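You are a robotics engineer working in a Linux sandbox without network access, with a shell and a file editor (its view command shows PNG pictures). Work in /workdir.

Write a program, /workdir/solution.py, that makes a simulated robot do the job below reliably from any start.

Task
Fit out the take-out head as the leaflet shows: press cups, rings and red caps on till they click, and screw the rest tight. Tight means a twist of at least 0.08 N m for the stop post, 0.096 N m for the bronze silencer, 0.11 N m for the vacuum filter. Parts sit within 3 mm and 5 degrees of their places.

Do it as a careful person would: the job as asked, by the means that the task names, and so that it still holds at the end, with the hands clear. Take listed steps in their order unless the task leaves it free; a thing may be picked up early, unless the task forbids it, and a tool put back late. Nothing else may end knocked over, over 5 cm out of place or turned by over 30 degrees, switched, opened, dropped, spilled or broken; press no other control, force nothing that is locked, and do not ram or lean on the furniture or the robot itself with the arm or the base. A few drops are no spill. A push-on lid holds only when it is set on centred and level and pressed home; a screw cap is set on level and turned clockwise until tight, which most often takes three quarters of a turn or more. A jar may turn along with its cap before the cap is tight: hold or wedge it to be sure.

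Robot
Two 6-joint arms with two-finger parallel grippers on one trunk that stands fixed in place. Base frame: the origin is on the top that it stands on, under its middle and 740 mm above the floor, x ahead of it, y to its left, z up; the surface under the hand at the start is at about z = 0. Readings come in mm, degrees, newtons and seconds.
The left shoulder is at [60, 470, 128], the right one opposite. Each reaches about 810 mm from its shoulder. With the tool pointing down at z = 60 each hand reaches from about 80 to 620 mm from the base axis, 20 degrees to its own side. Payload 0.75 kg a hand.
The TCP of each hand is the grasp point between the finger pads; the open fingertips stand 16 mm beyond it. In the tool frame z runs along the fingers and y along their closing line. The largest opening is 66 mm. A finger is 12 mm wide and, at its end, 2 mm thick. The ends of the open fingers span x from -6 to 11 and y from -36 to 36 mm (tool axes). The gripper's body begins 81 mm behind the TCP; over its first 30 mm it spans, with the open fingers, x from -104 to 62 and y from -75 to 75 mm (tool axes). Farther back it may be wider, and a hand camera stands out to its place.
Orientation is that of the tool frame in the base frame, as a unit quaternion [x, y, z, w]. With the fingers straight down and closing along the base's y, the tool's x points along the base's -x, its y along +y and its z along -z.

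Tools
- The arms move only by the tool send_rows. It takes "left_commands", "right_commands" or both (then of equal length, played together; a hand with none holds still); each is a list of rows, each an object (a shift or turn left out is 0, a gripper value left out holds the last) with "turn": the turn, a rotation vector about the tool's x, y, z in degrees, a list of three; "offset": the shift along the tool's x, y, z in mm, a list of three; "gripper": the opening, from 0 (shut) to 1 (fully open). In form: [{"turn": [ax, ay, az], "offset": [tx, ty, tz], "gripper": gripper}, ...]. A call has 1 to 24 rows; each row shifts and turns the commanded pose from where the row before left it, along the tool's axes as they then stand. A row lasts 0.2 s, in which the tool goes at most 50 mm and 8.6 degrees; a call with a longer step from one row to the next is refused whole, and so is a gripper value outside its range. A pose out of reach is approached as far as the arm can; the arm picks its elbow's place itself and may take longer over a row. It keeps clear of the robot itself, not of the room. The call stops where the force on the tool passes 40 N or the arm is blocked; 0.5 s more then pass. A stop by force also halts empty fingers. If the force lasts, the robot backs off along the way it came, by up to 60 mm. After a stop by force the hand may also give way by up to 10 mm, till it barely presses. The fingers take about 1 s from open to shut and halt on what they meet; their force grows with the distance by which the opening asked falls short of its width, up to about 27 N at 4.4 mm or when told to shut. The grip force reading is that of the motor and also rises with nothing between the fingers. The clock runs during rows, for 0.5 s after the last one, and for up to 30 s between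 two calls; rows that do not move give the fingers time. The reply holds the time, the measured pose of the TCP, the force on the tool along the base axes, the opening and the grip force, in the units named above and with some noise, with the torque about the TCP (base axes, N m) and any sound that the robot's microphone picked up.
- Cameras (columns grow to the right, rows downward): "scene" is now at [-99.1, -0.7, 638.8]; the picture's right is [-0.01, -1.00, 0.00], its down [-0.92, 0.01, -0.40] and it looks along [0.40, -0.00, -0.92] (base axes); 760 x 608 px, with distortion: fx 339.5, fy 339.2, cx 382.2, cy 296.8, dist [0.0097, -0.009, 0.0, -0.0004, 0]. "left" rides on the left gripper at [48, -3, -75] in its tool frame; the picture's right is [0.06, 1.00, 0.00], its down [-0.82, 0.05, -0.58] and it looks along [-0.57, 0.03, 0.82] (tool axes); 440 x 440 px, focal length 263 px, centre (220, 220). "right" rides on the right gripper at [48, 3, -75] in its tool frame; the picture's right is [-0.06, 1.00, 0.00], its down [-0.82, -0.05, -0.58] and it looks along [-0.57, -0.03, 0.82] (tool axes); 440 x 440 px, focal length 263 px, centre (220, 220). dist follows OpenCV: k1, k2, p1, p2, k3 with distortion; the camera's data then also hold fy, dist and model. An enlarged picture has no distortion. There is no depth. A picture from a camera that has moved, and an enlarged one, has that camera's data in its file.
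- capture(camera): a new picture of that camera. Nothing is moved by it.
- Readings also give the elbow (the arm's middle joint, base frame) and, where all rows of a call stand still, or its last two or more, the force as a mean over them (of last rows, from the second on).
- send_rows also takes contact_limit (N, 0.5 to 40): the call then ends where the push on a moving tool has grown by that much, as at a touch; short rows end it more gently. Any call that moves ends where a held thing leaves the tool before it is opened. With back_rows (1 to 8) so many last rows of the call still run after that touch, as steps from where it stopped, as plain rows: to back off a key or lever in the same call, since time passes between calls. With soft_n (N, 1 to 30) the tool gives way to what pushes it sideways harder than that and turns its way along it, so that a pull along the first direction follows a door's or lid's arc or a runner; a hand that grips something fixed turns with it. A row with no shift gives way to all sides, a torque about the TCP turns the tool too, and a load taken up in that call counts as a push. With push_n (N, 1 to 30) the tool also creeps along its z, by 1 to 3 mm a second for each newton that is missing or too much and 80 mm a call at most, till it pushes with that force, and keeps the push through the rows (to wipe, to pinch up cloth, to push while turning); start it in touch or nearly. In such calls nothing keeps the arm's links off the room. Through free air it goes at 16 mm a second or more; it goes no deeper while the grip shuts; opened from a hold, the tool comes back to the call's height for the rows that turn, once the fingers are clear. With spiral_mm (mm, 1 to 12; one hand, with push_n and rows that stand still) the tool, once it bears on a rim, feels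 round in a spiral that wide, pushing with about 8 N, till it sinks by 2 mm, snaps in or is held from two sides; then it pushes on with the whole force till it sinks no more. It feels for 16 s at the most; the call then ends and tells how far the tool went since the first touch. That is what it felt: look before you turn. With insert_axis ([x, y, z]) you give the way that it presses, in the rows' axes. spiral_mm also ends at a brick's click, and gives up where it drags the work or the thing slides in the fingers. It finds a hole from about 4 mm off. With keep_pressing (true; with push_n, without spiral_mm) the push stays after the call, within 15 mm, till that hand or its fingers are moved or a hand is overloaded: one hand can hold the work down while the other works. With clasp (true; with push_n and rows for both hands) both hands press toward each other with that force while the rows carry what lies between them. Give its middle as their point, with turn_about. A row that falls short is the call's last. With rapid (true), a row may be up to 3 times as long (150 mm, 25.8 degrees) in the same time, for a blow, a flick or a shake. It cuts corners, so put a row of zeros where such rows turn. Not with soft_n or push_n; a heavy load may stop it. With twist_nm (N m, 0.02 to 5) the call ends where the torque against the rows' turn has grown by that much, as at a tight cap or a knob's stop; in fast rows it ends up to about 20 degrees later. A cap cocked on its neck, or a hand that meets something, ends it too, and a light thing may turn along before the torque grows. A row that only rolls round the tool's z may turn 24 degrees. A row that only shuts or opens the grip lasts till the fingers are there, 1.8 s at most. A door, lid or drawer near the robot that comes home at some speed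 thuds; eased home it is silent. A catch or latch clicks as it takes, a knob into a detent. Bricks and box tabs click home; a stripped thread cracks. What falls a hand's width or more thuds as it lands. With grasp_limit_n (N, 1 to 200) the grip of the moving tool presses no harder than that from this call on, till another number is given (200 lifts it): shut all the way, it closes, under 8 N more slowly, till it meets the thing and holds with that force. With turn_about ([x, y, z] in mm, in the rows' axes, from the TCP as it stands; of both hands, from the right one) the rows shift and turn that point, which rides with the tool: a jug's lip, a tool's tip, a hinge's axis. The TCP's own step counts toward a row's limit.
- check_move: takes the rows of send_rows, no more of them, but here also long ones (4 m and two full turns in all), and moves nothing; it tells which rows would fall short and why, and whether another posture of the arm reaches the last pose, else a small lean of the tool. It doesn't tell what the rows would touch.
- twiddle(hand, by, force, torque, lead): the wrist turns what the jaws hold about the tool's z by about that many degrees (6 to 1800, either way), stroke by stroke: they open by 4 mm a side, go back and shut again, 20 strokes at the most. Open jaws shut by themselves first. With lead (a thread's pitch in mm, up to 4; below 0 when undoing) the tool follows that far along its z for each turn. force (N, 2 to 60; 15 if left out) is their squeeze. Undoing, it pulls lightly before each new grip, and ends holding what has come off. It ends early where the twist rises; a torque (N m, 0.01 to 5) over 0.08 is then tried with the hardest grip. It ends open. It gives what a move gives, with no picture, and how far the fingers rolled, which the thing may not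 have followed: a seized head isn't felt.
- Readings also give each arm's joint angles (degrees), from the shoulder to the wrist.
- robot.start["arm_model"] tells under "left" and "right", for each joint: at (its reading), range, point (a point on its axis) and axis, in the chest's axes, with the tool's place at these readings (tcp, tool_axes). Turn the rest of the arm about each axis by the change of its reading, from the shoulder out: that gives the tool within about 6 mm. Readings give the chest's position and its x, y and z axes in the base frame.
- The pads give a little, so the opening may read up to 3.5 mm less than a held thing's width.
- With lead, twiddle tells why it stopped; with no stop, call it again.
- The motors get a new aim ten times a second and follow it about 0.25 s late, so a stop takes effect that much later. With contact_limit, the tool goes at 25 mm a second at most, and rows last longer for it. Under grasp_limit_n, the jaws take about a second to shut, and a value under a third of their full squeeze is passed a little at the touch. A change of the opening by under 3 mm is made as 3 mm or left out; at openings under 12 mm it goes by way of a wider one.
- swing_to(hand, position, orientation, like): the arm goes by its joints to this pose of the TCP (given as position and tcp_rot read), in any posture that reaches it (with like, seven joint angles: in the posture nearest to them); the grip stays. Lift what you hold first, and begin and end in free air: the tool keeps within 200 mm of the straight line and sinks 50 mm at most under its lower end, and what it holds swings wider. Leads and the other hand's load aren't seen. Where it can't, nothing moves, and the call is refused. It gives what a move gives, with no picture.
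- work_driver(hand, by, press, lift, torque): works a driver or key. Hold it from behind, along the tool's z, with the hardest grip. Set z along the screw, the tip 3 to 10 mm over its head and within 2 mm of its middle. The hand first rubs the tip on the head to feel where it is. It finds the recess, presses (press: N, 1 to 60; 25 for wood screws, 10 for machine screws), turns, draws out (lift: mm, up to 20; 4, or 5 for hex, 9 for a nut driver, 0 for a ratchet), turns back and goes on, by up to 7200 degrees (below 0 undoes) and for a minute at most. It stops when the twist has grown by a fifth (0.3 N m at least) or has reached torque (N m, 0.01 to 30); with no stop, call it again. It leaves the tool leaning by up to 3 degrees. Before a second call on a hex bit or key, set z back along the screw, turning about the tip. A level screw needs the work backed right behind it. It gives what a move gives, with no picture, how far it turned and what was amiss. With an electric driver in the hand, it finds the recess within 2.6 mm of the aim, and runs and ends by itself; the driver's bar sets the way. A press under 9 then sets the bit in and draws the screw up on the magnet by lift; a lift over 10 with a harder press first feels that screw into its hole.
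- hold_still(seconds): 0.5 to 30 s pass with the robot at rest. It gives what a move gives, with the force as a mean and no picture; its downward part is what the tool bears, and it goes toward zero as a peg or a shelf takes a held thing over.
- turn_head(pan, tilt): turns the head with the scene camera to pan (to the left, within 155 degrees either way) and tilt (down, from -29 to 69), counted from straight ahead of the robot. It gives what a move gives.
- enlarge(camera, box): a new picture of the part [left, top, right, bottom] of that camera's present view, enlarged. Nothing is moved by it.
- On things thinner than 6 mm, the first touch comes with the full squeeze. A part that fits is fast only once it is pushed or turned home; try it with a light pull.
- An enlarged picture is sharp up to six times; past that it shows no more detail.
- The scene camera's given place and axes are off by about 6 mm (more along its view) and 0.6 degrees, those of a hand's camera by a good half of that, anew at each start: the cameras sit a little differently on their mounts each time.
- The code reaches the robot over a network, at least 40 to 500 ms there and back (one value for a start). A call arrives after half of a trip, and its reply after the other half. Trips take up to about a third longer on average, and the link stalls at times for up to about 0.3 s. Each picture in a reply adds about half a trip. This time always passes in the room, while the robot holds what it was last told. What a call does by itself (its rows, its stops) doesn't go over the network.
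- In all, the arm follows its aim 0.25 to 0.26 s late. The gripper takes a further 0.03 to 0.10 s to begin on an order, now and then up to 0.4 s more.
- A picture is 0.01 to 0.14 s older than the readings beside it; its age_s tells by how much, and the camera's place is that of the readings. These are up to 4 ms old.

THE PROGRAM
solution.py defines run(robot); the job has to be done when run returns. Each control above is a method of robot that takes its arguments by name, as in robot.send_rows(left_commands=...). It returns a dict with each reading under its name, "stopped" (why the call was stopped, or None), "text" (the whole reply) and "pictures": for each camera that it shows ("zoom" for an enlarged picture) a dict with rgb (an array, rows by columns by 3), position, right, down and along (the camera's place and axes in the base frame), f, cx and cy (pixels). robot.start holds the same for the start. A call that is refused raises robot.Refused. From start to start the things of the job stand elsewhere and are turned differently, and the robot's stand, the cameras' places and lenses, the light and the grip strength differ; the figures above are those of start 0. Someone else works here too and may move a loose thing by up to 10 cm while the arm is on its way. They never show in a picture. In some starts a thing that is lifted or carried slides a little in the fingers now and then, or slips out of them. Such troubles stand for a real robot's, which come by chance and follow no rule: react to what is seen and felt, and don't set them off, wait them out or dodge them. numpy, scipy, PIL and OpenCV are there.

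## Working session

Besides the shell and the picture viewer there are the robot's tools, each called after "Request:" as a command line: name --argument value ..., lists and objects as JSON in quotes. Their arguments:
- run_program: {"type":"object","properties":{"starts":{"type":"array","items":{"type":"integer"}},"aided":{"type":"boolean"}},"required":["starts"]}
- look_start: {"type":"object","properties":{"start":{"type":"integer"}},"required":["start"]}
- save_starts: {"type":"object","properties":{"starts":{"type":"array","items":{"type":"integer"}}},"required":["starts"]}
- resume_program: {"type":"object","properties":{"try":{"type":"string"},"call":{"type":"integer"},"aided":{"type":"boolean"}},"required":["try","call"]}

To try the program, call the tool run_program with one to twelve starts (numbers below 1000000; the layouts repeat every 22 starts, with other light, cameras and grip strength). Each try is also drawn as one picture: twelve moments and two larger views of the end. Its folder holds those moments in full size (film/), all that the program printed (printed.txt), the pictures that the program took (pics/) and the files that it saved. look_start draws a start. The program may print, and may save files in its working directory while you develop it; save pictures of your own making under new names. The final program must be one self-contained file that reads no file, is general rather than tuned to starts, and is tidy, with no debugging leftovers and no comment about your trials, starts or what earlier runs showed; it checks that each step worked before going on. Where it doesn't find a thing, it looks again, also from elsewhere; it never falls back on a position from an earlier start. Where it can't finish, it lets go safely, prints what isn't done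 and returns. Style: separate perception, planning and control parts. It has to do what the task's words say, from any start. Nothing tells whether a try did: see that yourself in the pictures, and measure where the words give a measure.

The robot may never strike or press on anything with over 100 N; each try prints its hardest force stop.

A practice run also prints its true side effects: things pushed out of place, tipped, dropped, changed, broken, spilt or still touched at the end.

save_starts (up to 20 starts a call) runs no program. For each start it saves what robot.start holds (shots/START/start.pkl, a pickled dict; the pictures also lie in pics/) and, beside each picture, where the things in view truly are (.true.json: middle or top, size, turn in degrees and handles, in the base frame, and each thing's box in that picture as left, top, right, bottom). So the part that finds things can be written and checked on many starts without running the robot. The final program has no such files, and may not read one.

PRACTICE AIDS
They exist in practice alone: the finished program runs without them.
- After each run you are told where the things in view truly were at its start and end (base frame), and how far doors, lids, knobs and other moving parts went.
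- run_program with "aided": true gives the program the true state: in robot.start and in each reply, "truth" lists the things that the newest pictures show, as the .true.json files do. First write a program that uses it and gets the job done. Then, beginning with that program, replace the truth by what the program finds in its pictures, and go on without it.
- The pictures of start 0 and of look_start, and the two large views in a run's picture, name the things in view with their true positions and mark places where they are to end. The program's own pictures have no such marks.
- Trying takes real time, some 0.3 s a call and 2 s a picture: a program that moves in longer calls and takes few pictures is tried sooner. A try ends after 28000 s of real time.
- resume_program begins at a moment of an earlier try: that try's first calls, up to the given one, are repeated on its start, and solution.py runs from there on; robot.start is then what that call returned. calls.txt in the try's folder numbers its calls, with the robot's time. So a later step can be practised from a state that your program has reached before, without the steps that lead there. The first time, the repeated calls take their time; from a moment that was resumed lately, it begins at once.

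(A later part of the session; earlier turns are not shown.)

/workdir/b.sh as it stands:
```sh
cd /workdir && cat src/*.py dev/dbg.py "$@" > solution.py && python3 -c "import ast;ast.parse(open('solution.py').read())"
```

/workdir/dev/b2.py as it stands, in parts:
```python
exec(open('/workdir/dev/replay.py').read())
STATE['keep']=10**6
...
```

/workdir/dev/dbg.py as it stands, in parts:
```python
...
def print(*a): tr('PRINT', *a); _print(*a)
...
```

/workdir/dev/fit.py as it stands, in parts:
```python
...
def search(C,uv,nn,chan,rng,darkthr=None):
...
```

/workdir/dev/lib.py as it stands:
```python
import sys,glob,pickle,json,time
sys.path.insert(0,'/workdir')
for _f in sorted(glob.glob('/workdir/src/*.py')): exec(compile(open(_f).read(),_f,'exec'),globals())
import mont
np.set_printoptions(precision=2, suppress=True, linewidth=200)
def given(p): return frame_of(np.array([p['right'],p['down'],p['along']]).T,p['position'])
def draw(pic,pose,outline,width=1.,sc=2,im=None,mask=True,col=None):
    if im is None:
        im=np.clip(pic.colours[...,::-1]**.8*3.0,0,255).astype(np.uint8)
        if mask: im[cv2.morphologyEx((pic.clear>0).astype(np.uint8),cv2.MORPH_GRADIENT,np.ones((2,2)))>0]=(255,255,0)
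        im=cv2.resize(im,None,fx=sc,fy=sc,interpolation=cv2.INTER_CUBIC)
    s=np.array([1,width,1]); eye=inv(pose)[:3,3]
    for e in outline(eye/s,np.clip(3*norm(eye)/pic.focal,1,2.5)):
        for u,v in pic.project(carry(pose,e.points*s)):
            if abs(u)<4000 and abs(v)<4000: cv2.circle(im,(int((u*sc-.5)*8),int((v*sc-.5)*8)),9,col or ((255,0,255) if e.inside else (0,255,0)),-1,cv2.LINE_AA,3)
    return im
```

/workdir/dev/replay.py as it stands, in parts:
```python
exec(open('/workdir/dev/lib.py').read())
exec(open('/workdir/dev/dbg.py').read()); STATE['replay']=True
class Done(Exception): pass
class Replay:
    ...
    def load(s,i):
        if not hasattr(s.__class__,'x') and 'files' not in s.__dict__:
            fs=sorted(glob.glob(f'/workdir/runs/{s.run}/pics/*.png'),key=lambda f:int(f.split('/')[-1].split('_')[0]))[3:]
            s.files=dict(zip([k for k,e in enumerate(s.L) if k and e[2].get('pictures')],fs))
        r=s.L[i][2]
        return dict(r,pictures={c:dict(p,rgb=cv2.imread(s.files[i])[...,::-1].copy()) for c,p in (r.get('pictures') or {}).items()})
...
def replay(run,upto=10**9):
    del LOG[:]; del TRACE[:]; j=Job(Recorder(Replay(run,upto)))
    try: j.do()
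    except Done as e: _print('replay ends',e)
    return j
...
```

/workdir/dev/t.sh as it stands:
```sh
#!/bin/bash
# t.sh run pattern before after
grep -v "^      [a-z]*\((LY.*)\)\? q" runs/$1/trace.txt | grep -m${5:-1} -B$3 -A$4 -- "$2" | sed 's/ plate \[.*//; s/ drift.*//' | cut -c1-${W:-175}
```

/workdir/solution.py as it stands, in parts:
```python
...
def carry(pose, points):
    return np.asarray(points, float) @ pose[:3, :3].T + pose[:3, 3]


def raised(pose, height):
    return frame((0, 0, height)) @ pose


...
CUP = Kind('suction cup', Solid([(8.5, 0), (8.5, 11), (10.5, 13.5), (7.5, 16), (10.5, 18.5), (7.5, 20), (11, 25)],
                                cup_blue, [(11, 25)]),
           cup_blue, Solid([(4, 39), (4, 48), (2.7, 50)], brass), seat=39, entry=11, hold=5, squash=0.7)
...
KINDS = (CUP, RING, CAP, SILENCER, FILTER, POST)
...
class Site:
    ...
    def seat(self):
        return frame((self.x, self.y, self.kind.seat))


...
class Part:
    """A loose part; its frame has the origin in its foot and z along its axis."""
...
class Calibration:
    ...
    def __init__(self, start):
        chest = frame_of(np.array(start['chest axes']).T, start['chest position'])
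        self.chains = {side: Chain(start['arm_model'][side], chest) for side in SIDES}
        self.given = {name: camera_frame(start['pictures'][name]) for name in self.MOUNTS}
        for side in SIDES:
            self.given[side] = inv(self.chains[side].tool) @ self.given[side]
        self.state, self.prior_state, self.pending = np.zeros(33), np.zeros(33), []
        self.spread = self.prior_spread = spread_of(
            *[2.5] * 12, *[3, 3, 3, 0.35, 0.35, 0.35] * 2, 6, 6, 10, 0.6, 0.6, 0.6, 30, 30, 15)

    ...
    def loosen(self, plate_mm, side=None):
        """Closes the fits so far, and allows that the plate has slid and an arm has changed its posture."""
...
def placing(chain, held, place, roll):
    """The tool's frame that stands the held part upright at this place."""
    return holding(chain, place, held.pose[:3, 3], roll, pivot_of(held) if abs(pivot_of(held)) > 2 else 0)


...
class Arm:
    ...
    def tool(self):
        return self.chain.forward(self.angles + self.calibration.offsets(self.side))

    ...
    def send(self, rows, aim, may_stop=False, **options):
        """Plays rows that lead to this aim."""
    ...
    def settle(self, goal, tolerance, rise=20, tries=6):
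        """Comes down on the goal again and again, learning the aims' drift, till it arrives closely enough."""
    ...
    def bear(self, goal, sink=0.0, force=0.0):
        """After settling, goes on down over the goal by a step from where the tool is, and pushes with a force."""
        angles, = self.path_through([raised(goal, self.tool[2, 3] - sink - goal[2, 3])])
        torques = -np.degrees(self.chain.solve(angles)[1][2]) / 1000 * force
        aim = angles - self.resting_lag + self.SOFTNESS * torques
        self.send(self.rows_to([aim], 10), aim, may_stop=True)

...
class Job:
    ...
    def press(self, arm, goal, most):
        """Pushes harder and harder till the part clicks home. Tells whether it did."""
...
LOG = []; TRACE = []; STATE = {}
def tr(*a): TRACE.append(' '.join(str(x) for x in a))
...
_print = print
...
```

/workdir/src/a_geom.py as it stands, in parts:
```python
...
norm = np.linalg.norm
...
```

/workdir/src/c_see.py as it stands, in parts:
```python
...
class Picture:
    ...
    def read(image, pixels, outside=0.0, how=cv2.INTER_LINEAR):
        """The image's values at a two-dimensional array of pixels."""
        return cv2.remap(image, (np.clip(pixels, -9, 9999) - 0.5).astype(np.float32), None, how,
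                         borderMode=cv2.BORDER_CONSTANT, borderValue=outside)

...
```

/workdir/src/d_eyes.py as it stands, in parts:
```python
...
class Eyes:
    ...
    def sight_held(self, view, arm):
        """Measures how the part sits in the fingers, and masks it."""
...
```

```bash
cd /workdir && echo --- 9; dev/t.sh 021_start9 "stopped in" 14 10; echo --- 0; dev/t.sh 021_start0 "PRINT the suction cup is not home" 32 1; echo --- 19; dev/t.sh 021_start19 PRINT 24 0
```

```text
--- 9
   #138 bear {'sink': 1.0, 'force': 12.0} [ 1.4  -0.77 -0.27] F [2.3, 6.3, 19.1] w 17.4
      >> #139 ['heard: snap']
   #139 bear {'sink': 1.0, 'force': 14.0} [ 1.56 -0.35 -2.06] F [0.5, 1.1, 23.1] w 17.4
   #144 sight_plate right True sup 0.97 len 213 w 1.00 step [ 2.85 -1.78  0.3  -0.05  0.09  1.4 ]
   #144 sight_fitted gap 0.4171004896640227 sup 1.00 len 83 w 1.00 step [-0.05 -0.06  0.42  0.17 -0.11 -0.  ]
#145 fit =========== suction cup (-28, -34) t=238
#145 pick left cup q1.00 [327.9 248.7  14.2]
   #146 plan_route n 13 clr 60 to [230.   0. 230.   0.   0.   0.]
   #148 reachable (15.0, 0.0) clr 16.3 rank 0
   #148 plan_route n 10 clr 16 to [348. -40. 135.  15.   0.  -0.]
   #150 settle miss [-0.61 -1.91 -0.12]
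   #151 sight_around cup q0.97 [328.4 248.1  14.3] moved [ 0.48 -0.68  0.11] n=13
   #158 settle miss [-0.42  0.33  0.01]
   #159 sight_again cup q0.97 [327.9 249.   15.4] sup 0.99 len 94 w 1.00 step [-0.49  0.89  1.13 -0.1  -0.2  -0.  ]
      >> #160 ['stopped in row 1 (left hand): the force on the tool passed its limit at 40 N (the readings are from after the stop); the commanded pose is now the mea']
   #161 pick w 11.7 held [ 0.82  0.   18.86]
#162 set_down left [264.   0.   0.]
   #162 reachable (15.0, 0.0) clr 13.4 rank 0
   #162 plan_route n 17 clr 39 to [513. -67. 135.  15.   0.  -0.]
   #164 settle miss [2.18 0.46 2.82]
   #165 sight_held foot [ 0.4   0.76 19.52] pivot 0.3 sup 0.85 len 82 w 0.68 step [ 0.43  0.76 -0.66  0.76 -0.29 -0.  ]
   #168 settle miss [-0.21  0.18 -0.2 ]
   #169 bear {'sink': 2.5} [0.68 1.08 1.02] F [-4.1, 8.5, 3.0] w 11.7
   #170 bear {'sink': 2.5} [0.78 1.08 1.02] F [-4.0, 8.4, 6.0] w 11.7
#174 pick right cup q1.00 [264.    0.   12.5]
--- 0
   #85 reachable (-45.0, 0.0) clr 12.5 rank 0
   #85 plan_route n 20 clr 43 to [504.  69. 135. -45.   0.  -0.]
   #87 settle miss [ 1.49  0.28 -1.09]
   #88 sight_around cup q0.93 [239.5   0.2  13.1] moved [-0.53  0.16  0.57] n=14
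   #89 settle miss [ 0.47 -0.52  1.39]
   #90 sight_again cup q0.93 [239.4   0.4  12.3] sup 1.00 len 91 w 1.00 step [-0.08  0.27 -0.74  0.01 -0.07 -0.  ]
   #92 settle miss [ 0.27  0.19 -0.87]
   #93 sight_again cup q0.93 [239.6   0.5  12.4] sup 1.00 len 91 w 1.00 step [ 0.23  0.02  0.08  0.01 -0.03  0.  ]
   #95 pick w 11.5 held [ 1.6   0.   18.81]
   #96 reachable (0.0, 0.0) clr 4.0 rank 0
   #96 plan_route n 9 clr 50 to [378.  84. 135.   0.   0.   0.]
   #98 settle miss [ 0.31  0.26 -0.  ]
   #100 sight_held foot [ 1.66  0.24 18.82] pivot -0.0 sup 0.90 len 82 w 0.70 step [-0.05  0.24 -0.02 -0.6   0.    0.  ]
   #100 sight_plate right True sup 0.96 len 209 w 1.00 step [-1.13  1.07  0.2   0.08  0.05  0.05]
   #105 settle miss [-0.26  0.03 -0.52]
   #106 sight_held foot [ 1.69  0.29 18.79] pivot -0.1 sup 0.90 len 82 w 0.70 step [-0.03  0.05  0.04  0.12  0.07 -0.  ]
   #107 bear {'sink': 2.5} [-0.3  -0.01 11.5 ] F [-1.6, -3.4, 7.8] w 11.5
   #108 bear {'sink': 1.0, 'force': 2.0} [-0.1  -0.2  11.41] F [-0.8, 5.4, 15.1] w 11.5
   #109 bear {'sink': 1.0, 'force': 4.0} [-0.1  -0.1  11.41] F [-1.1, -4.8, 10.9] w 11.5
   #110 bear {'sink': 1.0, 'force': 6.0} [ 0.11  0.   11.21] F [-0.4, 0.6, 18.0] w 11.5
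   #111 bear {'sink': 1.0, 'force': 8.0} [ 0.22 -0.01 11.2 ] F [0.5, 3.8, 23.5] w 11.5
   #112 bear {'sink': 1.0, 'force': 10.0} [ 0.11  0.01 11.22] F [-0.2, -0.8, 22.4] w 11.5
   #113 bear {'sink': 1.0, 'force': 12.0} [ 0.32  0.1  10.11] F [0.6, 4.5, 26.1] w 11.2
   #114 bear {'sink': 1.0, 'force': 14.0} [ 0.32  0.1  10.11] F [-1.1, -0.8, 31.0] w 10.8
   #115 bear {'sink': 1.0, 'force': 16.0} [0.42 0.22 9.93] F [-1.1, -5.4, 30.9] w 10.8
   #116 bear {'sink': 1.0, 'force': 18.0} [0.42 0.22 9.83] F [-0.5, -1.8, 34.5] w 11.2
   #117 bear {'sink': 1.0, 'force': 20.0} [-0.08 -0.48  6.45] F [-0.5, 1.3, 34.4] w 10.8
   #118 bear {'sink': 1.0, 'force': 22.0} [-1.74 -1.42 -1.72] F [-0.6, 6.1, 29.2] w 12.6
      >> #119 ['stopped in row 2 (right hand): the force on the tool passed its limit at 57 N (the readings are from after the stop); the commanded pose is now the me']
   #119 bear {'sink': 1.0, 'force': 24.0} [-2.02 -1.62 -3.12] F [0.1, -1.8, -2.9] w 15.5
   #124 sight_plate right True sup 0.97 len 336 w 1.00 step [-0.01  0.16  0.19  0.04  0.07  0.07]
   #124 sight_fitted gap 1.5234421121346884 sup 1.00 len 78 w 1.00 step [-0.13 -0.45  1.52  0.25 -0.06 -0.  ]
PRINT the suction cup is not home; looking again
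#125 fit =========== suction cup (-28, -34) t=192
--- 19
   #562 settle miss [0.2  0.51 0.14]
   #563 sight_again filter q0.94 [ 47.9 318.7  20.7] sup 1.00 len 147 w 1.00 step [-1.02  0.28  0.09 -0.27  0.03  0.  ]
   #565 pick w 27.6 held [-1.95 -0.   29.02]
   #565 plan_stroke (np.int64(120), np.int64(-120))
   #565 plan_route n 16 clr 38 to [410. -63. 135. 120.   0.  10.]
   #567 settle miss [-1.03  0.31  1.58]
   #569 sight_held foot [-2.02  0.21 29.7 ] pivot 10.5 sup 0.74 len 95 w 1.00 step [-0.05  0.21 -0.69  0.02 -0.46  0.  ]
   #569 sight_plate left True sup 0.99 len 279 w 1.00 step [-0.12  1.9  -0.71  0.04 -0.26  0.03]
   #576 settle miss [-0.18 -0.24  0.29]
   #577 sight_held foot [-2.    0.22 29.71] pivot 10.5 sup 0.74 len 95 w 1.00 step [-0.02  0.01  0.    0.1  -0.    0.  ]
   #578 bear {'sink': 2.5} [-0.09  0.32  6.74] F [-0.1, -1.0, 5.0] w 27.4
   #579 bear {'sink': 2.5} [0.03 0.23 5.64] F [-1.0, 0.6, 11.3] w 27.4
   #580 bear {'sink': 2.5} [-0.07  0.24  5.54] F [-1.0, 2.1, 13.9] w 27.4
   #581 bear {'sink': 1.0, 'force': 2.0} [-0.05  0.21  5.57] F [2.0, -4.0, 16.8] w 27.4
      >> #582 ['stopped in row 4 (left hand): the torque grew by the amount asked; the commanded pose is now the measured one']
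   #582 roll 240 roll 59 tz 0.08 z 65.0 w 29.2
   #583 roll 5 roll 55 tz 0.12 z 65.0 w 29.2
   #584 roll 5 roll 50 tz 0.12 z 65.0 w 29.4
   #585 roll 5 roll 45 tz 0.15 z 65.1 w 29.5
   #586 roll 5 roll 40 tz 0.13 z 65.2 w 29.6
   #587 roll 5 roll 34 tz 0.14 z 65.3 w 29.6
   #588 roll 5 roll 29 tz 0.05 z 65.3 w 29.6
   #592 sight_plate left True sup 0.92 len 516 w 1.00 step [ 0.7   0.99 -0.29  0.11  0.02  0.22]
   #592 sight_fitted gap 5.192020423806639 sup 1.00 len 151 w 1.00 step [ 0.09  0.08  5.19  0.1  -0.47 -0.  ]
PRINT the vacuum filter is not home; looking again
```

```bash
cd /workdir && cat > dev/b8.py <<'E'
import glob,re,sys
kind=sys.argv[2] if len(sys.argv)>2 else 'suction cup'
for f in sorted(glob.glob(f'runs/{sys.argv[1]}*/trace.txt')):
    for blk in re.split(r'\n(?=#\d+ fit ==)',open(f).read())[1:]:
        if kind not in blk.split('\n')[0]: continue
        seg=blk[blk.rfind(' pick w '):]
        if 'sight_plate' not in seg: continue
        side=re.findall(r'pick (left|right)',blk)[-1][0]
        H=re.findall(r'sight_held foot \[(.*?)\] pivot (\S+) sup (\S+) len \S+ w (\S+)',seg)
        B=re.findall(r"bear \{(.*?)\} \[(.*?)\] F \[(.*?)\] w (\S+)",seg)
        if not B: continue
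        g=re.findall(r'gap (\S+)',seg); ps=re.findall(r'sight_plate \w+ \w+ sup \S+ len \S+ w \S+ step \[(.*?)\]',seg)
        P=[list(map(float,b[1].split())) for b in B]; Fz=[float(b[2].split(',')[2]) for b in B]
        hi=[F for p,F in zip(P,Fz) if p[2]>3]
        print(f.split('/')[1][4:],side,'foot',*['%.1f'%float(v) for v in H[-1][0].split()],'pv',H[-1][1],'w',H[0][3],H[-1][3],'op',B[0][3],B[-1][3],'first %.1f %.1f %.1f'%tuple(P[0]),'last %.1f %.1f %.1f'%tuple(P[-1]),'Fhi %.0f Fmax %.0f'%(max(hi+[0]),max(Fz)),'snap' if 'snap' in seg else '--','gap',g[0][:4] if g else '','pl',*['%.1f'%float(v) for v in ps[-1].split()[:2]])
E
python3 dev/b8.py 021
```

```text
start0 r foot 1.7 0.3 18.8 pv -0.1 w 0.70 0.70 op 11.5 15.5 first -0.3 -0.0 11.5 last -2.0 -1.6 -3.1 Fhi 34 Fmax 34 -- gap 1.52 pl -0.0 0.2
start0 l foot 1.5 0.1 17.5 pv 0.0 w 0.69 0.70 op 10.8 16.6 first 0.1 0.2 11.1 last -0.0 0.7 0.1 Fhi 12 Fmax 18 snap gap 0.72 pl -0.1 0.1
start0 l foot 1.6 0.0 21.1 pv 0.1 w 0.70 0.99 op 18.0 18.0 first 0.3 0.8 9.6 last 0.2 0.5 0.4 Fhi 8 Fmax 15 snap gap 0.39 pl -0.4 -0.0
start0 l foot 1.1 -0.0 19.6 pv 0.2 w 0.70 1.00 op 17.6 17.6 first 0.7 0.2 10.7 last 0.0 0.5 0.7 Fhi 10 Fmax 15 snap gap 0.31 pl -0.1 0.1
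start10 r foot 0.5 -0.6 21.1 pv 0.3 w 0.69 1.00 op 17.8 17.8 first 1.0 -0.8 9.8 last 0.9 0.5 -0.1 Fhi 8 Fmax 17 snap gap -0.0 pl -0.2 0.3
start10 r foot 1.7 -0.5 21.3 pv -1.8 w 0.69 0.70 op 11.9 16.7 first -0.8 0.4 10.0 last 1.0 0.6 -3.3 Fhi 15 Fmax 27 snap gap 0.15 pl -0.2 -0.0
start10 l foot -0.2 0.3 19.2 pv 0.8 w 0.69 1.00 op 17.6 17.6 first 0.9 0.1 10.1 last 0.1 -0.9 0.6 Fhi 5 Fmax 17 snap gap 0.74 pl 0.2 -0.3
start10 l foot -0.4 0.3 20.3 pv -0.1 w 0.68 1.00 op 17.8 17.8 first 0.7 -0.8 9.9 last 0.1 -0.4 0.7 Fhi 5 Fmax 20 snap gap 0.85 pl 0.1 -0.0
start12 r foot 0.6 -0.5 19.8 pv 0.2 w 0.68 1.00 op 17.6 17.6 first -0.1 -0.1 10.1 last 0.9 -0.0 0.7 Fhi 8 Fmax 17 snap gap 0.56 pl -0.1 0.3
start12 r foot 2.0 -0.4 20.2 pv 0.1 w 0.68 1.00 op 17.6 17.6 first 1.2 -0.2 10.6 last 1.1 -0.2 0.2 Fhi 6 Fmax 20 snap gap 0.31 pl 0.3 0.4
start12 r foot 2.5 -0.5 19.6 pv -0.0 w 0.68 1.00 op 17.6 17.6 first 1.2 0.8 9.6 last 1.0 -0.1 0.5 Fhi 6 Fmax 20 snap gap 0.42 pl -0.0 0.3
start12 l foot 0.7 0.0 19.8 pv -0.0 w 0.68 1.00 op 17.6 17.6 first 1.0 -0.2 10.6 last -0.7 -0.4 0.7 Fhi 7 Fmax 19 snap gap 0.74 pl 0.3 -0.6
start16 r foot -1.5 -0.1 17.6 pv 0.3 w 0.68 0.68 op 10.4 16.3 first -0.3 0.5 10.8 last -0.3 0.8 0.1 Fhi 18 Fmax 22 snap gap 0.63 pl -0.0 0.1
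start16 r foot -2.1 -0.1 15.1 pv 2.1 w 0.69 1.00 op 15.9 15.9 first 0.8 0.3 10.1 last -0.7 0.7 1.0 Fhi 8 Fmax 17 snap gap 0.49 pl -0.3 0.0
start16 l foot 0.4 0.1 18.9 pv -0.0 w 0.68 0.99 op 17.4 17.4 first 0.5 0.5 8.6 last -0.2 0.7 1.6 Fhi 5 Fmax 20 snap gap 0.43 pl -0.2 -0.3
start16 l foot 0.8 0.1 19.5 pv -0.6 w 0.68 1.00 op 17.8 17.8 first -0.2 -0.3 10.7 last -0.2 0.7 0.7 Fhi 5 Fmax 19 snap gap 0.58 pl -0.1 -0.0
start19 l foot -0.5 0.2 19.6 pv 0.4 w 0.69 1.00 op 17.7 17.6 first 0.5 0.6 9.4 last 0.4 0.5 1.4 Fhi 7 Fmax 19 snap gap 0.73 pl 0.5 0.2
start19 l foot 0.2 0.1 20.5 pv 0.1 w 0.68 1.00 op 17.9 17.9 first 1.1 0.8 9.3 last 0.4 0.4 1.1 Fhi 6 Fmax 14 snap gap 0.63 pl 0.2 0.2
start19 l foot -1.1 0.2 20.3 pv 8.3 w 0.70 0.70 op 11.8 17.3 first -0.1 0.1 9.9 last -0.0 0.7 -1.2 Fhi 17 Fmax 19 snap gap 0.73 pl -0.4 0.0
start19 l foot -0.1 0.2 20.7 pv -0.2 w 0.68 1.00 op 17.9 17.9 first 0.1 0.4 10.9 last 0.0 0.3 0.2 Fhi 6 Fmax 19 snap gap 0.38 pl 0.2 0.2
start20 r foot -0.6 -0.6 20.7 pv 1.0 w 0.68 0.68 op 11.8 11.8 first -0.2 0.5 1.3 last 0.3 0.4 -1.1 Fhi 0 Fmax 10 -- gap  pl 0.3 -1.0
start20 r foot 1.5 -0.1 18.3 pv 0.6 w 0.68 1.00 op 17.4 17.4 first 0.8 -0.3 11.0 last 0.8 -0.6 0.8 Fhi 7 Fmax 18 snap gap 0.40 pl -0.3 0.3
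start20 l foot 0.5 0.0 20.2 pv 0.1 w 0.68 1.00 op 17.7 17.6 first 0.5 0.6 9.9 last -0.5 -0.3 -0.1 Fhi 8 Fmax 23 snap gap 0.40 pl 0.2 -0.4
start20 l foot 1.5 -0.1 20.3 pv -9.6 w 0.67 0.99 op 17.8 17.8 first 1.3 -0.2 10.7 last -0.8 -0.5 0.3 Fhi 8 Fmax 21 snap gap 0.45 pl 0.3 -0.3
start20 l foot 0.5 -0.1 20.6 pv 0.1 w 0.68 1.00 op 17.8 17.8 first 0.5 0.7 9.6 last -0.7 -0.1 0.2 Fhi 9 Fmax 19 snap gap 0.50 pl 0.4 0.1
start3 r foot 0.9 -0.3 19.3 pv -1.7 w 0.70 0.70 op 12.0 12.1 first 0.5 -0.1 1.6 last 0.5 -0.1 -0.5 Fhi 0 Fmax 9 -- gap  pl 0.8 -1.2
start3 r foot 1.4 0.6 20.4 pv 0.8 w 0.70 1.00 op 17.9 17.9 first 0.3 -0.2 10.2 last -0.6 -0.6 0.4 Fhi 10 Fmax 17 snap gap 0.64 pl -0.2 -0.2
start3 r foot 2.6 0.7 19.9 pv -0.3 w 0.71 1.00 op 17.8 17.8 first 0.2 -0.2 10.5 last -1.1 -0.8 0.3 Fhi 9 Fmax 18 snap gap 0.40 pl -0.1 0.2
start3 l foot 1.3 -0.3 16.5 pv 0.1 w 0.70 0.99 op 16.4 16.4 first 0.6 -0.2 10.8 last -0.5 0.5 1.2 Fhi 8 Fmax 18 snap gap 0.70 pl 0.1 -0.4
start3 l foot 1.2 -0.2 20.6 pv -0.6 w 0.71 1.00 op 18.0 18.0 first -0.1 0.5 11.6 last -0.5 0.5 0.4 Fhi 7 Fmax 15 snap gap 0.69 pl 0.5 -0.4
start8 l foot 1.3 -0.2 19.7 pv -0.1 w 0.68 1.00 op 17.7 17.7 first 1.0 1.0 9.7 last -0.1 0.9 0.4 Fhi 8 Fmax 12 snap gap 0.88 pl 0.4 0.1
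start8 l foot 1.3 -0.2 18.8 pv 0.2 w 0.70 1.00 op 17.5 17.5 first 1.1 0.6 12.2 last -0.1 0.9 0.8 Fhi 8 Fmax 9 snap gap 0.79 pl 0.1 0.2
start8 l foot 1.0 -0.3 20.3 pv 0.1 w 0.68 1.00 op 17.9 17.7 first -0.7 -0.2 9.7 last -0.2 0.3 0.2 Fhi 10 Fmax 17 snap gap 0.57 pl 0.1 -0.1
start8 l foot 0.7 -0.1 21.6 pv -0.0 w 0.69 0.99 op 18.0 18.0 first -1.1 1.5 11.2 last -0.3 0.4 0.0 Fhi 6 Fmax 19 snap gap 0.67 pl 0.3 -0.4
start9 r foot 0.6 -0.1 20.8 pv -0.0 w 0.68 0.68 op 11.7 17.4 first -0.0 -0.4 10.8 last 1.6 -0.3 -2.1 Fhi 19 Fmax 23 snap gap 0.41 pl 2.9 -1.8
start9 r foot 0.6 -0.2 22.4 pv -1.7 w 0.67 0.68 op 11.7 17.7 first 1.2 0.1 9.4 last 1.6 0.1 -1.9 Fhi 11 Fmax 18 snap gap 0.40 pl -0.0 0.0
start9 r foot -0.7 -0.1 20.2 pv -1.3 w 0.68 0.68 op 11.4 16.1 first -0.1 0.1 10.1 last 1.2 0.4 -3.2 Fhi 27 Fmax 27 snap gap 0.38 pl -0.2 -0.2
```

```bash
cd /workdir && python3 - <<'E'
import pickle
L=pickle.load(open('/workdir/runs/021_start0/log.pkl','rb'))
for i in (99,100,105,106):
    t=L[i][2].get('truth'); print(i,L[i][0],str(t)[:900])
E
```

```text
99 capture [{'name': 'take-out head plate', 'centre': [144.0, -1.0, 25.0], 'size': [280.0, 112.0, 50.0], 'yaw': -98.0, 'tilt': 0, 'foot_top_z': [0.0, 50.0]}, {'name': 'suction cup', 'centre': [362.0, 200.0, 13.0], 'size': [22.0, 22.0, 25.0], 'yaw': -55.0, 'tilt': 0, 'foot_top_z': [0.0, 25.0]}, {'name': 'centring ring', 'centre': [143.0, -203.0, 18.0], 'size': [39.0, 39.0, 36.0], 'yaw': -83.0, 'tilt': 0, 'foot_top_z': [0.0, 36.0]}, {'name': 'suction cup', 'centre': [129.0, 252.0, 13.0], 'size': [22.0, 22.0, 25.0], 'yaw': -112.0, 'tilt': 0, 'foot_top_z': [0.0, 25.0]}, {'name': 'centring ring', 'centre': [127.0, -278.0, 18.0], 'size': [39.0, 39.0, 36.0], 'yaw': -79.0, 'tilt': 0, 'foot_top_z': [0.0, 36.0]}, {'name': 'suction cup', 'centre':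 [103.0, -99.0, 96.0], 'size': [22.0, 22.0, 25.0], 'yaw': -29.0, 'tilt': 1, 'foot_top_z': [84.0, 109.0]}, {'name': 'centring ring', 'centre': [199.0, -272.0, 18.0], 
100 enlarge [{'name': 'take-out head plate', 'centre': [144.0, -1.0, 25.0], 'size': [280.0, 112.0, 50.0], 'yaw': -98.0, 'tilt': 0, 'foot_top_z': [0.0, 50.0]}, {'name': 'suction cup', 'centre': [362.0, 200.0, 13.0], 'size': [22.0, 22.0, 25.0], 'yaw': -55.0, 'tilt': 0, 'foot_top_z': [0.0, 25.0]}, {'name': 'centring ring', 'centre': [143.0, -203.0, 18.0], 'size': [39.0, 39.0, 36.0], 'yaw': -83.0, 'tilt': 0, 'foot_top_z': [0.0, 36.0]}, {'name': 'suction cup', 'centre': [129.0, 252.0, 13.0], 'size': [22.0, 22.0, 25.0], 'yaw': -112.0, 'tilt': 0, 'foot_top_z': [0.0, 25.0]}, {'name': 'centring ring', 'centre': [127.0, -278.0, 18.0], 'size': [39.0, 39.0, 36.0], 'yaw': -79.0, 'tilt': 0, 'foot_top_z': [0.0, 36.0]}, {'name': 'suction cup', 'centre': [103.0, -99.0, 96.0], 'size': [22.0, 22.0, 25.0], 'yaw': -29.0, 'tilt': 1, 'foot_top_z': [83.0, 109.0]}, {'name': 'centring ring', 'centre': [199.0, -272.0, 18.0], 
105 send_rows [{'name': 'take-out head plate', 'centre': [144.0, -1.0, 25.0], 'size': [280.0, 112.0, 50.0], 'yaw': -98.0, 'tilt': 0, 'foot_top_z': [0.0, 50.0]}, {'name': 'suction cup', 'centre': [362.0, 200.0, 13.0], 'size': [22.0, 22.0, 25.0], 'yaw': -55.0, 'tilt': 0, 'foot_top_z': [0.0, 25.0]}, {'name': 'centring ring', 'centre': [143.0, -203.0, 18.0], 'size': [39.0, 39.0, 36.0], 'yaw': -83.0, 'tilt': 0, 'foot_top_z': [0.0, 36.0]}, {'name': 'suction cup', 'centre': [129.0, 252.0, 13.0], 'size': [22.0, 22.0, 25.0], 'yaw': -112.0, 'tilt': 0, 'foot_top_z': [0.0, 25.0]}, {'name': 'centring ring', 'centre': [127.0, -278.0, 18.0], 'size': [39.0, 39.0, 36.0], 'yaw': -79.0, 'tilt': 0, 'foot_top_z': [0.0, 36.0]}, {'name':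 'suction cup', 'centre': [102.0, -98.0, 63.0], 'size': [22.0, 22.0, 25.0], 'yaw': -29.0, 'tilt': 1, 'foot_top_z': [50.0, 76.0]}, {'name': 'centring ring', 'centre': [199.0, -272.0, 18.0], '
106 enlarge [{'name': 'take-out head plate', 'centre': [144.0, -1.0, 25.0], 'size': [280.0, 112.0, 50.0], 'yaw': -98.0, 'tilt': 0, 'foot_top_z': [0.0, 50.0]}, {'name': 'suction cup', 'centre': [362.0, 200.0, 13.0], 'size': [22.0, 22.0, 25.0], 'yaw': -55.0, 'tilt': 0, 'foot_top_z': [0.0, 25.0]}, {'name': 'centring ring', 'centre': [143.0, -203.0, 18.0], 'size': [39.0, 39.0, 36.0], 'yaw': -83.0, 'tilt': 0, 'foot_top_z': [0.0, 36.0]}, {'name': 'suction cup', 'centre': [129.0, 252.0, 13.0], 'size': [22.0, 22.0, 25.0], 'yaw': -112.0, 'tilt': 0, 'foot_top_z': [0.0, 25.0]}, {'name': 'centring ring', 'centre': [127.0, -278.0, 18.0], 'size': [39.0, 39.0, 36.0], 'yaw': -79.0, 'tilt': 0, 'foot_top_z': [0.0, 36.0]}, {'name': 'suction cup', 'centre': [102.0, -98.0, 63.0], 'size': [22.0, 22.0, 25.0], 'yaw': -29.0, 'tilt': 1, 'foot_top_z': [50.0, 76.0]}, {'name': 'centring ring', 'centre': [199.0, -272.0, 18.0], '
```

```bash
cd /workdir && cat > dev/b9.py <<'E'
import glob,re,sys,pickle,numpy as np
for f in sorted(glob.glob(f'runs/{sys.argv[1]}*/trace.txt')):
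    L=pickle.load(open(f.replace('trace.txt','log.pkl'),'rb'))
    for blk in re.split(r'\n(?=#\d+ fit ==)',open(f).read())[1:]:
        kind=re.search(r'=+ (\w+ \w+)',blk).group(1)
        if len(sys.argv)>2 and sys.argv[2] not in kind: continue
        seg=blk[blk.rfind(' pick w '):]
        if 'sight_fitted' not in seg: continue
        a,w=re.findall(r'#(\d+) sight_held.*? w (\S+)',seg)[-1]; b=int(re.findall(r'#(\d+) sight_fitted',seg)[0]); a=int(a)
        side=re.findall(r'pick (left|right)',blk)[-1]; tcp=np.array(L[a-1][2][side+'_position'])
        def get(i,n): return min([t for t in L[i][2]['truth'] if t['name']==n],key=lambda t:np.linalg.norm(np.array(t['centre'])[:2]-tcp[:2]))
        try: A,B=get(a,kind),get(b-1,kind); pa,pb=get(a,'take-out head plate'),get(b-1,'take-out head plate')
        except ValueError: continue
        m=re.findall(r'settle miss \[(.*?)\]',seg)[-1]
        print(f.split('/')[1][9:],side[0],kind.split()[1],'w',w,'off',(np.array(A['centre'])-B['centre']).astype(int),'tilt',A['tilt'],'foot',A['foot_top_z'][0],'plate',(np.array(pb['centre'])-pa['centre']).astype(int)[:2],'miss',np.array(m.split(),float).round(1),end='\n')
E
python3 dev/b9.py 021 cup
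```

```text
0 r cup w 0.70 off [ 1  0 10] tilt 1 foot 50.0 plate [0 0] miss [-0.3  0.  -0.5]
0 l cup w 0.70 off [ 0  0 12] tilt 0 foot 51.0 plate [0 0] miss [-0.1  0.4  0.4]
0 l cup w 0.99 off [ 0  0 13] tilt 0 foot 52.0 plate [0 0] miss [0.1 0.2 0.6]
0 l cup w 1.00 off [ 1 -1 13] tilt 0 foot 52.0 plate [0 0] miss [0.2 0.1 1. ]
10 r cup w 1.00 off [-1  0 13] tilt 0 foot 52.0 plate [0 0] miss [0.2 0.7 0.5]
10 r cup w 0.70 off [-2  0 11] tilt 0 foot 51.0 plate [0 0] miss [-1.6 -0.1 -0.8]
10 l cup w 1.00 off [ 1  2 10] tilt 1 foot 50.0 plate [0 0] miss [ 0.5  0.3 -1. ]
10 l cup w 1.00 off [1 0 9] tilt 1 foot 49.0 plate [0 0] miss [ 1.3 -0.5 -2.7]
12 r cup w 1.00 off [-2  0 11] tilt 0 foot 51.0 plate [0 0] miss [-0.4 -0.  -0.2]
12 r cup w 1.00 off [-1  0 12] tilt 0 foot 51.0 plate [0 0] miss [-0.1  0.2  0. ]
12 r cup w 1.00 off [ 0 -1 10] tilt 1 foot 50.0 plate [0 0] miss [ 1.  -0.4 -1.6]
12 l cup w 1.00 off [ 2  0 11] tilt 1 foot 51.0 plate [0 0] miss [ 0.6 -1.   0.4]
16 r cup w 0.68 off [ 0 -1 11] tilt 0 foot 50.0 plate [0 0] miss [-0.2  0.3 -0.4]
16 r cup w 1.00 off [ 0 -1 11] tilt 1 foot 51.0 plate [0 0] miss [-0.5 -0.1  0.1]
16 l cup w 0.99 off [ 0 -1 12] tilt 1 foot 51.0 plate [0 0] miss [-0.3 -0.1  1.1]
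16 l cup w 1.00 off [ 0 -1 12] tilt 1 foot 51.0 plate [0 0] miss [-0.4  0.   0.8]
19 l cup w 1.00 off [-2 -1 13] tilt 0 foot 52.0 plate [0 0] miss [-0.9  0.2  1.7]
19 l cup w 1.00 off [ 0 -1 11] tilt 0 foot 51.0 plate [0 0] miss [-0.2 -0.2 -0.3]
19 l cup w 0.70 off [ 0  0 13] tilt 1 foot 52.0 plate [0 0] miss [-0.   0.1  0.4]
19 l cup w 1.00 off [ 0  0 12] tilt 0 foot 51.0 plate [0 0] miss [ 0.   0.3 -0. ]
20 r cup w 1.00 off [ 0  0 12] tilt 1 foot 51.0 plate [0 0] miss [0.3 0.1 0.1]
20 l cup w 1.00 off [-1 -1 13] tilt 0 foot 53.0 plate [0 0] miss [-0.7 -0.5  0.9]
20 l cup w 0.99 off [ 0  1 12] tilt 1 foot 51.0 plate [0 0] miss [0.2 0.2 0.1]
20 l cup w 1.00 off [ 1  1 12] tilt 0 foot 51.0 plate [0 0] miss [ 0.3  0.2 -0.3]
3 r cup w 1.00 off [ 1  0 11] tilt 1 foot 51.0 plate [0 0] miss [ 0.3 -0.2 -0.1]
3 r cup w 1.00 off [ 1  0 12] tilt 1 foot 52.0 plate [0 0] miss [ 0.2 -0.3  0.1]
3 l cup w 0.99 off [ 1 -1 12] tilt 0 foot 51.0 plate [0 0] miss [0.3 0.1 0.8]
3 l cup w 1.00 off [ 0 -2 13] tilt 0 foot 52.0 plate [0 0] miss [ 0.  -0.2  1.3]
8 l cup w 1.00 off [ 0  0 11] tilt 0 foot 50.0 plate [0 0] miss [-0.5  0.5 -0.5]
8 l cup w 1.00 off [ 0 -1 13] tilt 0 foot 53.0 plate [0 0] miss [-0.6 -0.6  0.8]
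8 l cup w 1.00 off [-1  1 12] tilt 0 foot 51.0 plate [0 0] miss [-0.8  0.8  0.3]
8 l cup w 0.99 off [ 0 -1 14] tilt 0 foot 53.0 plate [0 0] miss [-0.3 -0.   1.3]
9 r cup w 0.68 off [-7  1 11] tilt 2 foot 50.0 plate [ 3 -1] miss [ 0.1 -0.2 -0.9]
9 r cup w 0.68 off [-2  0 13] tilt 1 foot 52.0 plate [0 0] miss [-0.   0.1 -0.2]
9 r cup w 0.68 off [-2  1 13] tilt 1 foot 52.0 plate [0 0] miss [-0.8  0.6  0.4]
```

```bash
cd /workdir && cat > dev/b10.py <<'E'
import glob,re,sys,pickle,numpy as np
for f in sorted(glob.glob(f'runs/021*/trace.txt'))[:9]:
    L=pickle.load(open(f.replace('trace.txt','log.pkl'),'rb'))
    for blk in re.split(r'\n(?=#\d+ fit ==)',open(f).read())[1:]:
        if 'suction' not in blk[:60]: continue
        seg=blk[blk.rfind(' pick w ')-6:]
        if 'sight_fitted' not in seg: continue
        a=int(re.findall(r'#(\d+) sight_plate',seg)[0]); b=int(re.findall(r'#(\d+) bear',seg)[0]); g=int(re.findall(r'#(\d+) pick w',seg)[0])
        side=re.findall(r'pick (left|right)',blk)[-1]; o=[]
        for i in range(a+1,b+1):
            n,k,r=L[i]
            if n!='send_rows': continue
            c=min([t for t in r['truth'] if t['name']=='suction cup'],key=lambda t:np.linalg.norm(np.array(t['centre'])[:2]-r[side+'_position'][:2]))
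            o.append('%d:%.0f%s'%(c['foot_top_z'][0],r[side+'_force'][2],'*' if r[side+'_grip_width']>14.5 else ''))
            if '*' in o[-1]: break
        print(f.split('/')[1][9:],side[0],'dt %.0f'%(r['t']-L[g][2]['t']),*o)
E
python3 dev/b10.py
```

```text
0 r dt 17 50:5 64:-8 51:5 63:-8 50:6 50:8
0 l dt 62 55:4 69:-6 54:5 64:-8 55:4 65:-8 54:4 66:-7 55:5 68:-6 55:4 62:-1 51:5 61:-7 52:6 62:-8 50:3 62:-8 51:4 62:-8 52:6 62:-8 52:4 64:-2 51:6 63:-7 52:4 49:6
0 l dt 9 52:4*
0 l dt 8 52:5*
10 r dt 8 52:6*
10 r dt 27 53:6 61:-8 52:6 62:-9 51:6 61:-9 51:5 60:-9 52:6 62:-8 51:5 50:10
10 l dt 9 52:6*
10 l dt 8 51:5*
12 r dt 10 51:6*
12 r dt 10 51:6*
12 r dt 10 51:5*
12 l dt 17 52:4*
16 r dt 25 52:6 63:-8 50:5 62:-8 51:6 63:-9 51:5 62:-8 50:6 49:7
16 r dt 8 52:5*
16 l dt 13 50:4*
16 l dt 14 49:3*
19 l dt 10 50:2*
19 l dt 10 51:6*
19 l dt 22 52:6 63:-9 54:4 63:-8 52:6 62:-8 52:5 50:6
19 l dt 9 51:6*
20 r dt 10 51:6*
20 l dt 9 52:5*
20 l dt 9 52:5*
20 l dt 9 51:6*
3 r dt 9 51:5*
3 r dt 9 52:4*
3 l dt 12 53:4*
3 l dt 12 51:4*
```

```bash
cd /workdir && cat > dev/snap.py <<'E'
# snap.py run N : state of the run's own program just before call N+1
import sys,glob,pickle,cv2
run_,N=sys.argv[1],int(sys.argv[2])
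exec(open(f'/workdir/runs/{run_}/solution.py').read()); STATE['replay']=True
exec(open('/workdir/dev/replay.py').read().split("STATE['replay']=True")[1])
j=replay(run_,N); j.calibration.loosen(0); E=j.eyes
S=dict(start=LOG[0][2],cal={k:getattr(j.calibration,k) for k in('state','spread','prior_state','prior_spread')},leaflet=E.leaflet,
  sites=[(s.filled,s.done) for s in E.sites],parts=[(p.kind.name,p.pose) for p in E.parts],
  arms=[{k:v for k,v in vars(a).items() if isinstance(v,(np.ndarray,float,int,str))} for a in j.arms],held=[a.held and (a.held.kind.name,a.held.pose) for a in j.arms])
pickle.dump(S,open(f'/workdir/dev/snap_{run_}_{N}.pkl','wb'))
_print(open(f'/workdir/runs/{run_}/calls.txt').read().split('\n')[N-1], LOG[-1][0], LOG[-1][2].get('t'))
E
cat > dev/resume.py <<'E'

def restore(robot, name):
    S = pickle.load(open(f'/workdir/dev/snap_{name}.pkl', 'rb')); robot.start = S['start']; j = Job(robot); K = {k.name: k for k in KINDS}
    vars(j.calibration).update(S['cal']); j.eyes.leaflet = S['leaflet']
    for s, (f, d) in zip(j.eyes.sites, S['sites']): s.filled, s.done = f, d
    j.eyes.parts = [Part(K[n], p) for n, p in S['parts']]
    for a, v, h in zip(j.arms, S['arms'], S['held']): vars(a).update(v); a.held = h and Part(K[h[0]], h[1])
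    return j
def true(kind, near):
    t = min([t for t in STATE['truth'] if t['name'] == kind.name], key=lambda t: norm(np.array(t['centre'])[:2] - near[:2])); return (t['centre'], t['tilt'], t['yaw'])
E
python3 dev/snap.py 021_start0 100; python3 dev/snap.py 021_start3 100; grep -n "sight_plate right\|sight_held" runs/021_start3/trace.txt | sed -n 5,9p | cut -c1-80
cat > dev/x1.py <<'E'
def _run(robot):
    j=restore(robot,'021_start0_100'); a=j.arms[1]; site=j.eyes.sites[0]
    goal=placing(a.chain,a.held,carry(j.eyes.plate,site.seat[:3,3]),0)
    def show(m): tr(m,'h %.1f w %.1f'%(a.tool[2,3]-goal[2,3],a.opening),LOG[-1][2]['right_grip_force'],LOG[-1][2]['right_force'],true(CUP,a.tool[:3,3]))
    a.settle(raised(goal,13),.6); show('settled')
    for f in (15,10,6,3,200,6):
        a.send([{'gripper':0.}],a.aim,may_stop=True,grasp_limit_n=f); show('limit %d'%f)
    for i in range(6): a.bear(goal,sink=2); show('low')
    a.send([{'gripper':0.}],a.aim,may_stop=True,grasp_limit_n=200); show('full')
    j.press(a,goal,20); show('pressed')
E
./b.sh dev/resume.py dev/x1.py
```

```text
the suction cup is not where it was; looking again
replay ends (101, 'send_rows')
100 165.7 s enlarge enlarge None
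the suction cup is not where it was; looking again
replay ends (101, 'send_rows')
100 197.7 s send_rows send_rows 197.7
75:   #67 sight_held foot [ 0.94 -0.27 19.31] pivot -1.7 sup 0.93 len 90 w 0.70 
115:   #103 sight_held foot [ 1.26  0.43 20.83] pivot 0.8 sup 0.87 len 76 w 0.70
116:   #103 sight_plate right True sup 0.99 len 107 w 1.00 step [-0.43 -1.39 -0.
118:   #107 sight_held foot [ 1.39  0.55 20.4 ] pivot 0.8 sup 0.92 len 80 w 1.00
129:   #121 sight_plate right True sup 1.00 len 178 w 1.00 step [-0.19 -0.18  0.
```

Request:
resume_program --try "021_start0" --call 100 --aided true

```text
start 0: the program ran to its end; ended at 194 s after 23 calls; force stops 0; side effects: to cup2 is still touched; picture: runs/022_start0/film.png
truly, at the start (base frame, mm): take-out head plate middle [144.0, -1.0, 25.0], turned -98.0 degrees; suction cup middle [362.0, 200.0, 13.0], turned -55.0 degrees; centring ring middle [143.0, -203.0, 18.0], turned -83.0 degrees; suction cup middle [129.0, 252.0, 13.0], turned -112.0 degrees; centring ring middle [127.0, -278.0, 18.0], turned -79.0 degrees; suction cup middle [307.0, 150.0, 13.0], turned -70.0 degrees; centring ring middle [199.0, -272.0, 18.0], turned -95.0 degrees; suction cup middle [230.0, 175.0, 13.0], turned -91.0 degrees; centring ring middle [252.0, -345.0, 18.0], turned -75.0 degrees; blanking cap middle [183.0, 224.0, 10.0], turned -83.0 degrees; stop post middle [49.0, 195.0, 21.0], turned -124.0 degrees; blanking cap middle [265.0, 135.0, 10.0], turned -91.0 degrees; stop post middle [141.0, 174.0, 21.0], turned -116.0 degrees; bronze silencer middle [212.0, -215.0, 19.0], turned -57.0 degrees; vacuum filter middle [207.0, 333.0, 20.0], turned -93.0 degrees; leaflet middle [468.0, -148.0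, 133.0], turned -108.0 degrees
truly, at the end (base frame, mm): take-out head plate middle [144.0, -1.0, 25.0], turned -98.0 degrees; suction cup middle [362.0, 200.0, 13.0], turned -55.0 degrees; centring ring middle [143.0, -203.0, 18.0], turned -83.0 degrees; suction cup middle [129.0, 252.0, 13.0], turned -112.0 degrees; centring ring middle [127.0, -278.0, 18.0], turned -79.0 degrees; suction cup middle [101.0, -98.0, 52.0], turned -27.0 degrees; suction cup middle [298.0, 217.0, 13.0], turned -85.0 degrees; blanking cap middle [183.0, 224.0, 10.0], turned -83.0 degrees; stop post middle [49.0, 195.0, 21.0], turned -124.0 degrees; blanking cap middle [265.0, 135.0, 10.0], turned -91.0 degrees; stop post middle [141.0, 174.0, 21.0], turned -116.0 degrees; vacuum filter middle [207.0, 333.0, 20.0], turned -93.0 degrees; leaflet middle [468.0, -148.0, 133.0], turned -108.0 degrees
cpu 0 s
```

```bash
cd /workdir; cut -c1-150 runs/022_start0/trace.txt
```

```text
   #5 settle miss [ 0.11 -0.25  0.6 ] drift [ 0.28 -0.97 -0.02 -0.75 -0.43  0.71]
settled h 13.6 w 11.5 27.4 [-0.7, 1.8, 5.7] ([103.0, -98.0, 65.0], 1, -29.0)
limit 15 h 12.0 w 12.6 17.1 [-0.8, 2.3, 3.5] ([103.0, -98.0, 63.0], 1, -29.0)
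limit 10 h 11.8 w 13.3 11.2 [0.2, 1.4, 4.0] ([103.0, -99.0, 63.0], 1, -28.0)
limit 6 h 11.5 w 14.4 7.4 [-0.6, 1.1, 4.3] ([103.0, -99.0, 63.0], 1, -28.0)
limit 3 h 11.6 w 15.8 3.7 [-1.5, -4.2, 1.8] ([103.0, -99.0, 63.0], 0, -28.0)
limit 200 h 11.8 w 11.5 27.2 [-0.9, 0.6, 4.5] ([103.0, -99.0, 63.0], 1, -28.0)
limit 6 h 11.7 w 14.4 6.4 [-1.3, -1.4, 2.3] ([103.0, -99.0, 63.0], 0, -28.0)
   #12 bear {'sink': 2.0} [ 0.35  0.14 11.29] F [-0.4, -0.6, 7.6] w 14.8
low h 11.3 w 14.8 7.4 [-0.4, -0.6, 7.6] ([103.0, -98.0, 62.0], 4, -28.0)
   #13 bear {'sink': 2.0} [ 0.47  0.54 11.18] F [-0.2, 1.1, 8.8] w 14.8
low h 11.2 w 14.8 7.0 [-0.2, 1.1, 8.8] ([103.0, -97.0, 62.0], 4, -28.0)
   #14 bear {'sink': 2.0} [ 0.57  0.54 11.08] F [-1.0, 1.0, 8.2] w 14.8
low h 11.1 w 14.8 6.5 [-1.0, 1.0, 8.2] ([103.0, -97.0, 62.0], 4, -28.0)
   #15 bear {'sink': 2.0} [ 0.67  0.54 10.98] F [0.1, 1.4, 7.9] w 14.8
low h 11.0 w 14.8 6.7 [0.1, 1.4, 7.9] ([103.0, -97.0, 62.0], 4, -28.0)
   #16 bear {'sink': 2.0} [ 0.68  0.64 10.88] F [-0.1, 1.6, 8.1] w 14.8
low h 10.9 w 14.8 7.0 [-0.1, 1.6, 8.1] ([103.0, -97.0, 62.0], 5, -28.0)
   #17 bear {'sink': 2.0} [ 0.67  0.34 10.78] F [-0.4, 1.7, 7.5] w 14.8
low h 10.8 w 14.8 7.0 [-0.4, 1.7, 7.5] ([103.0, -97.0, 62.0], 5, -28.0)
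full h 10.1 w 11.5 27.1 [-1.5, 0.6, 7.0] ([102.0, -97.0, 62.0], 5, -28.0)
   #19 bear {'sink': 2.5} [-0.62  0.68  9.62] F [-0.8, 2.2, 8.5] w 11.5
   #20 bear {'sink': 1.0, 'force': 2.0} [-1.    0.75  9.3 ] F [-1.3, 0.1, 9.5] w 11.5
   #21 bear {'sink': 1.0, 'force': 4.0} [-1.3   0.54  8.3 ] F [-1.0, -3.0, 12.5] w 11.5
   #22 bear {'sink': 1.0, 'force': 6.0} [-1.59  0.15  0.95] F [-2.8, -1.2, 5.0] w 16.2
      >> #23 ['heard: snap']
   #23 bear {'sink': 1.0, 'force': 8.0} [-1.51  0.13 -1.18] F [-1.4, 2.9, 24.8] w 16.6
pressed h -1.2 w 16.6 26.5 [-1.4, 2.9, 24.8] ([101.0, -98.0, 52.0], 1, -27.0)
```

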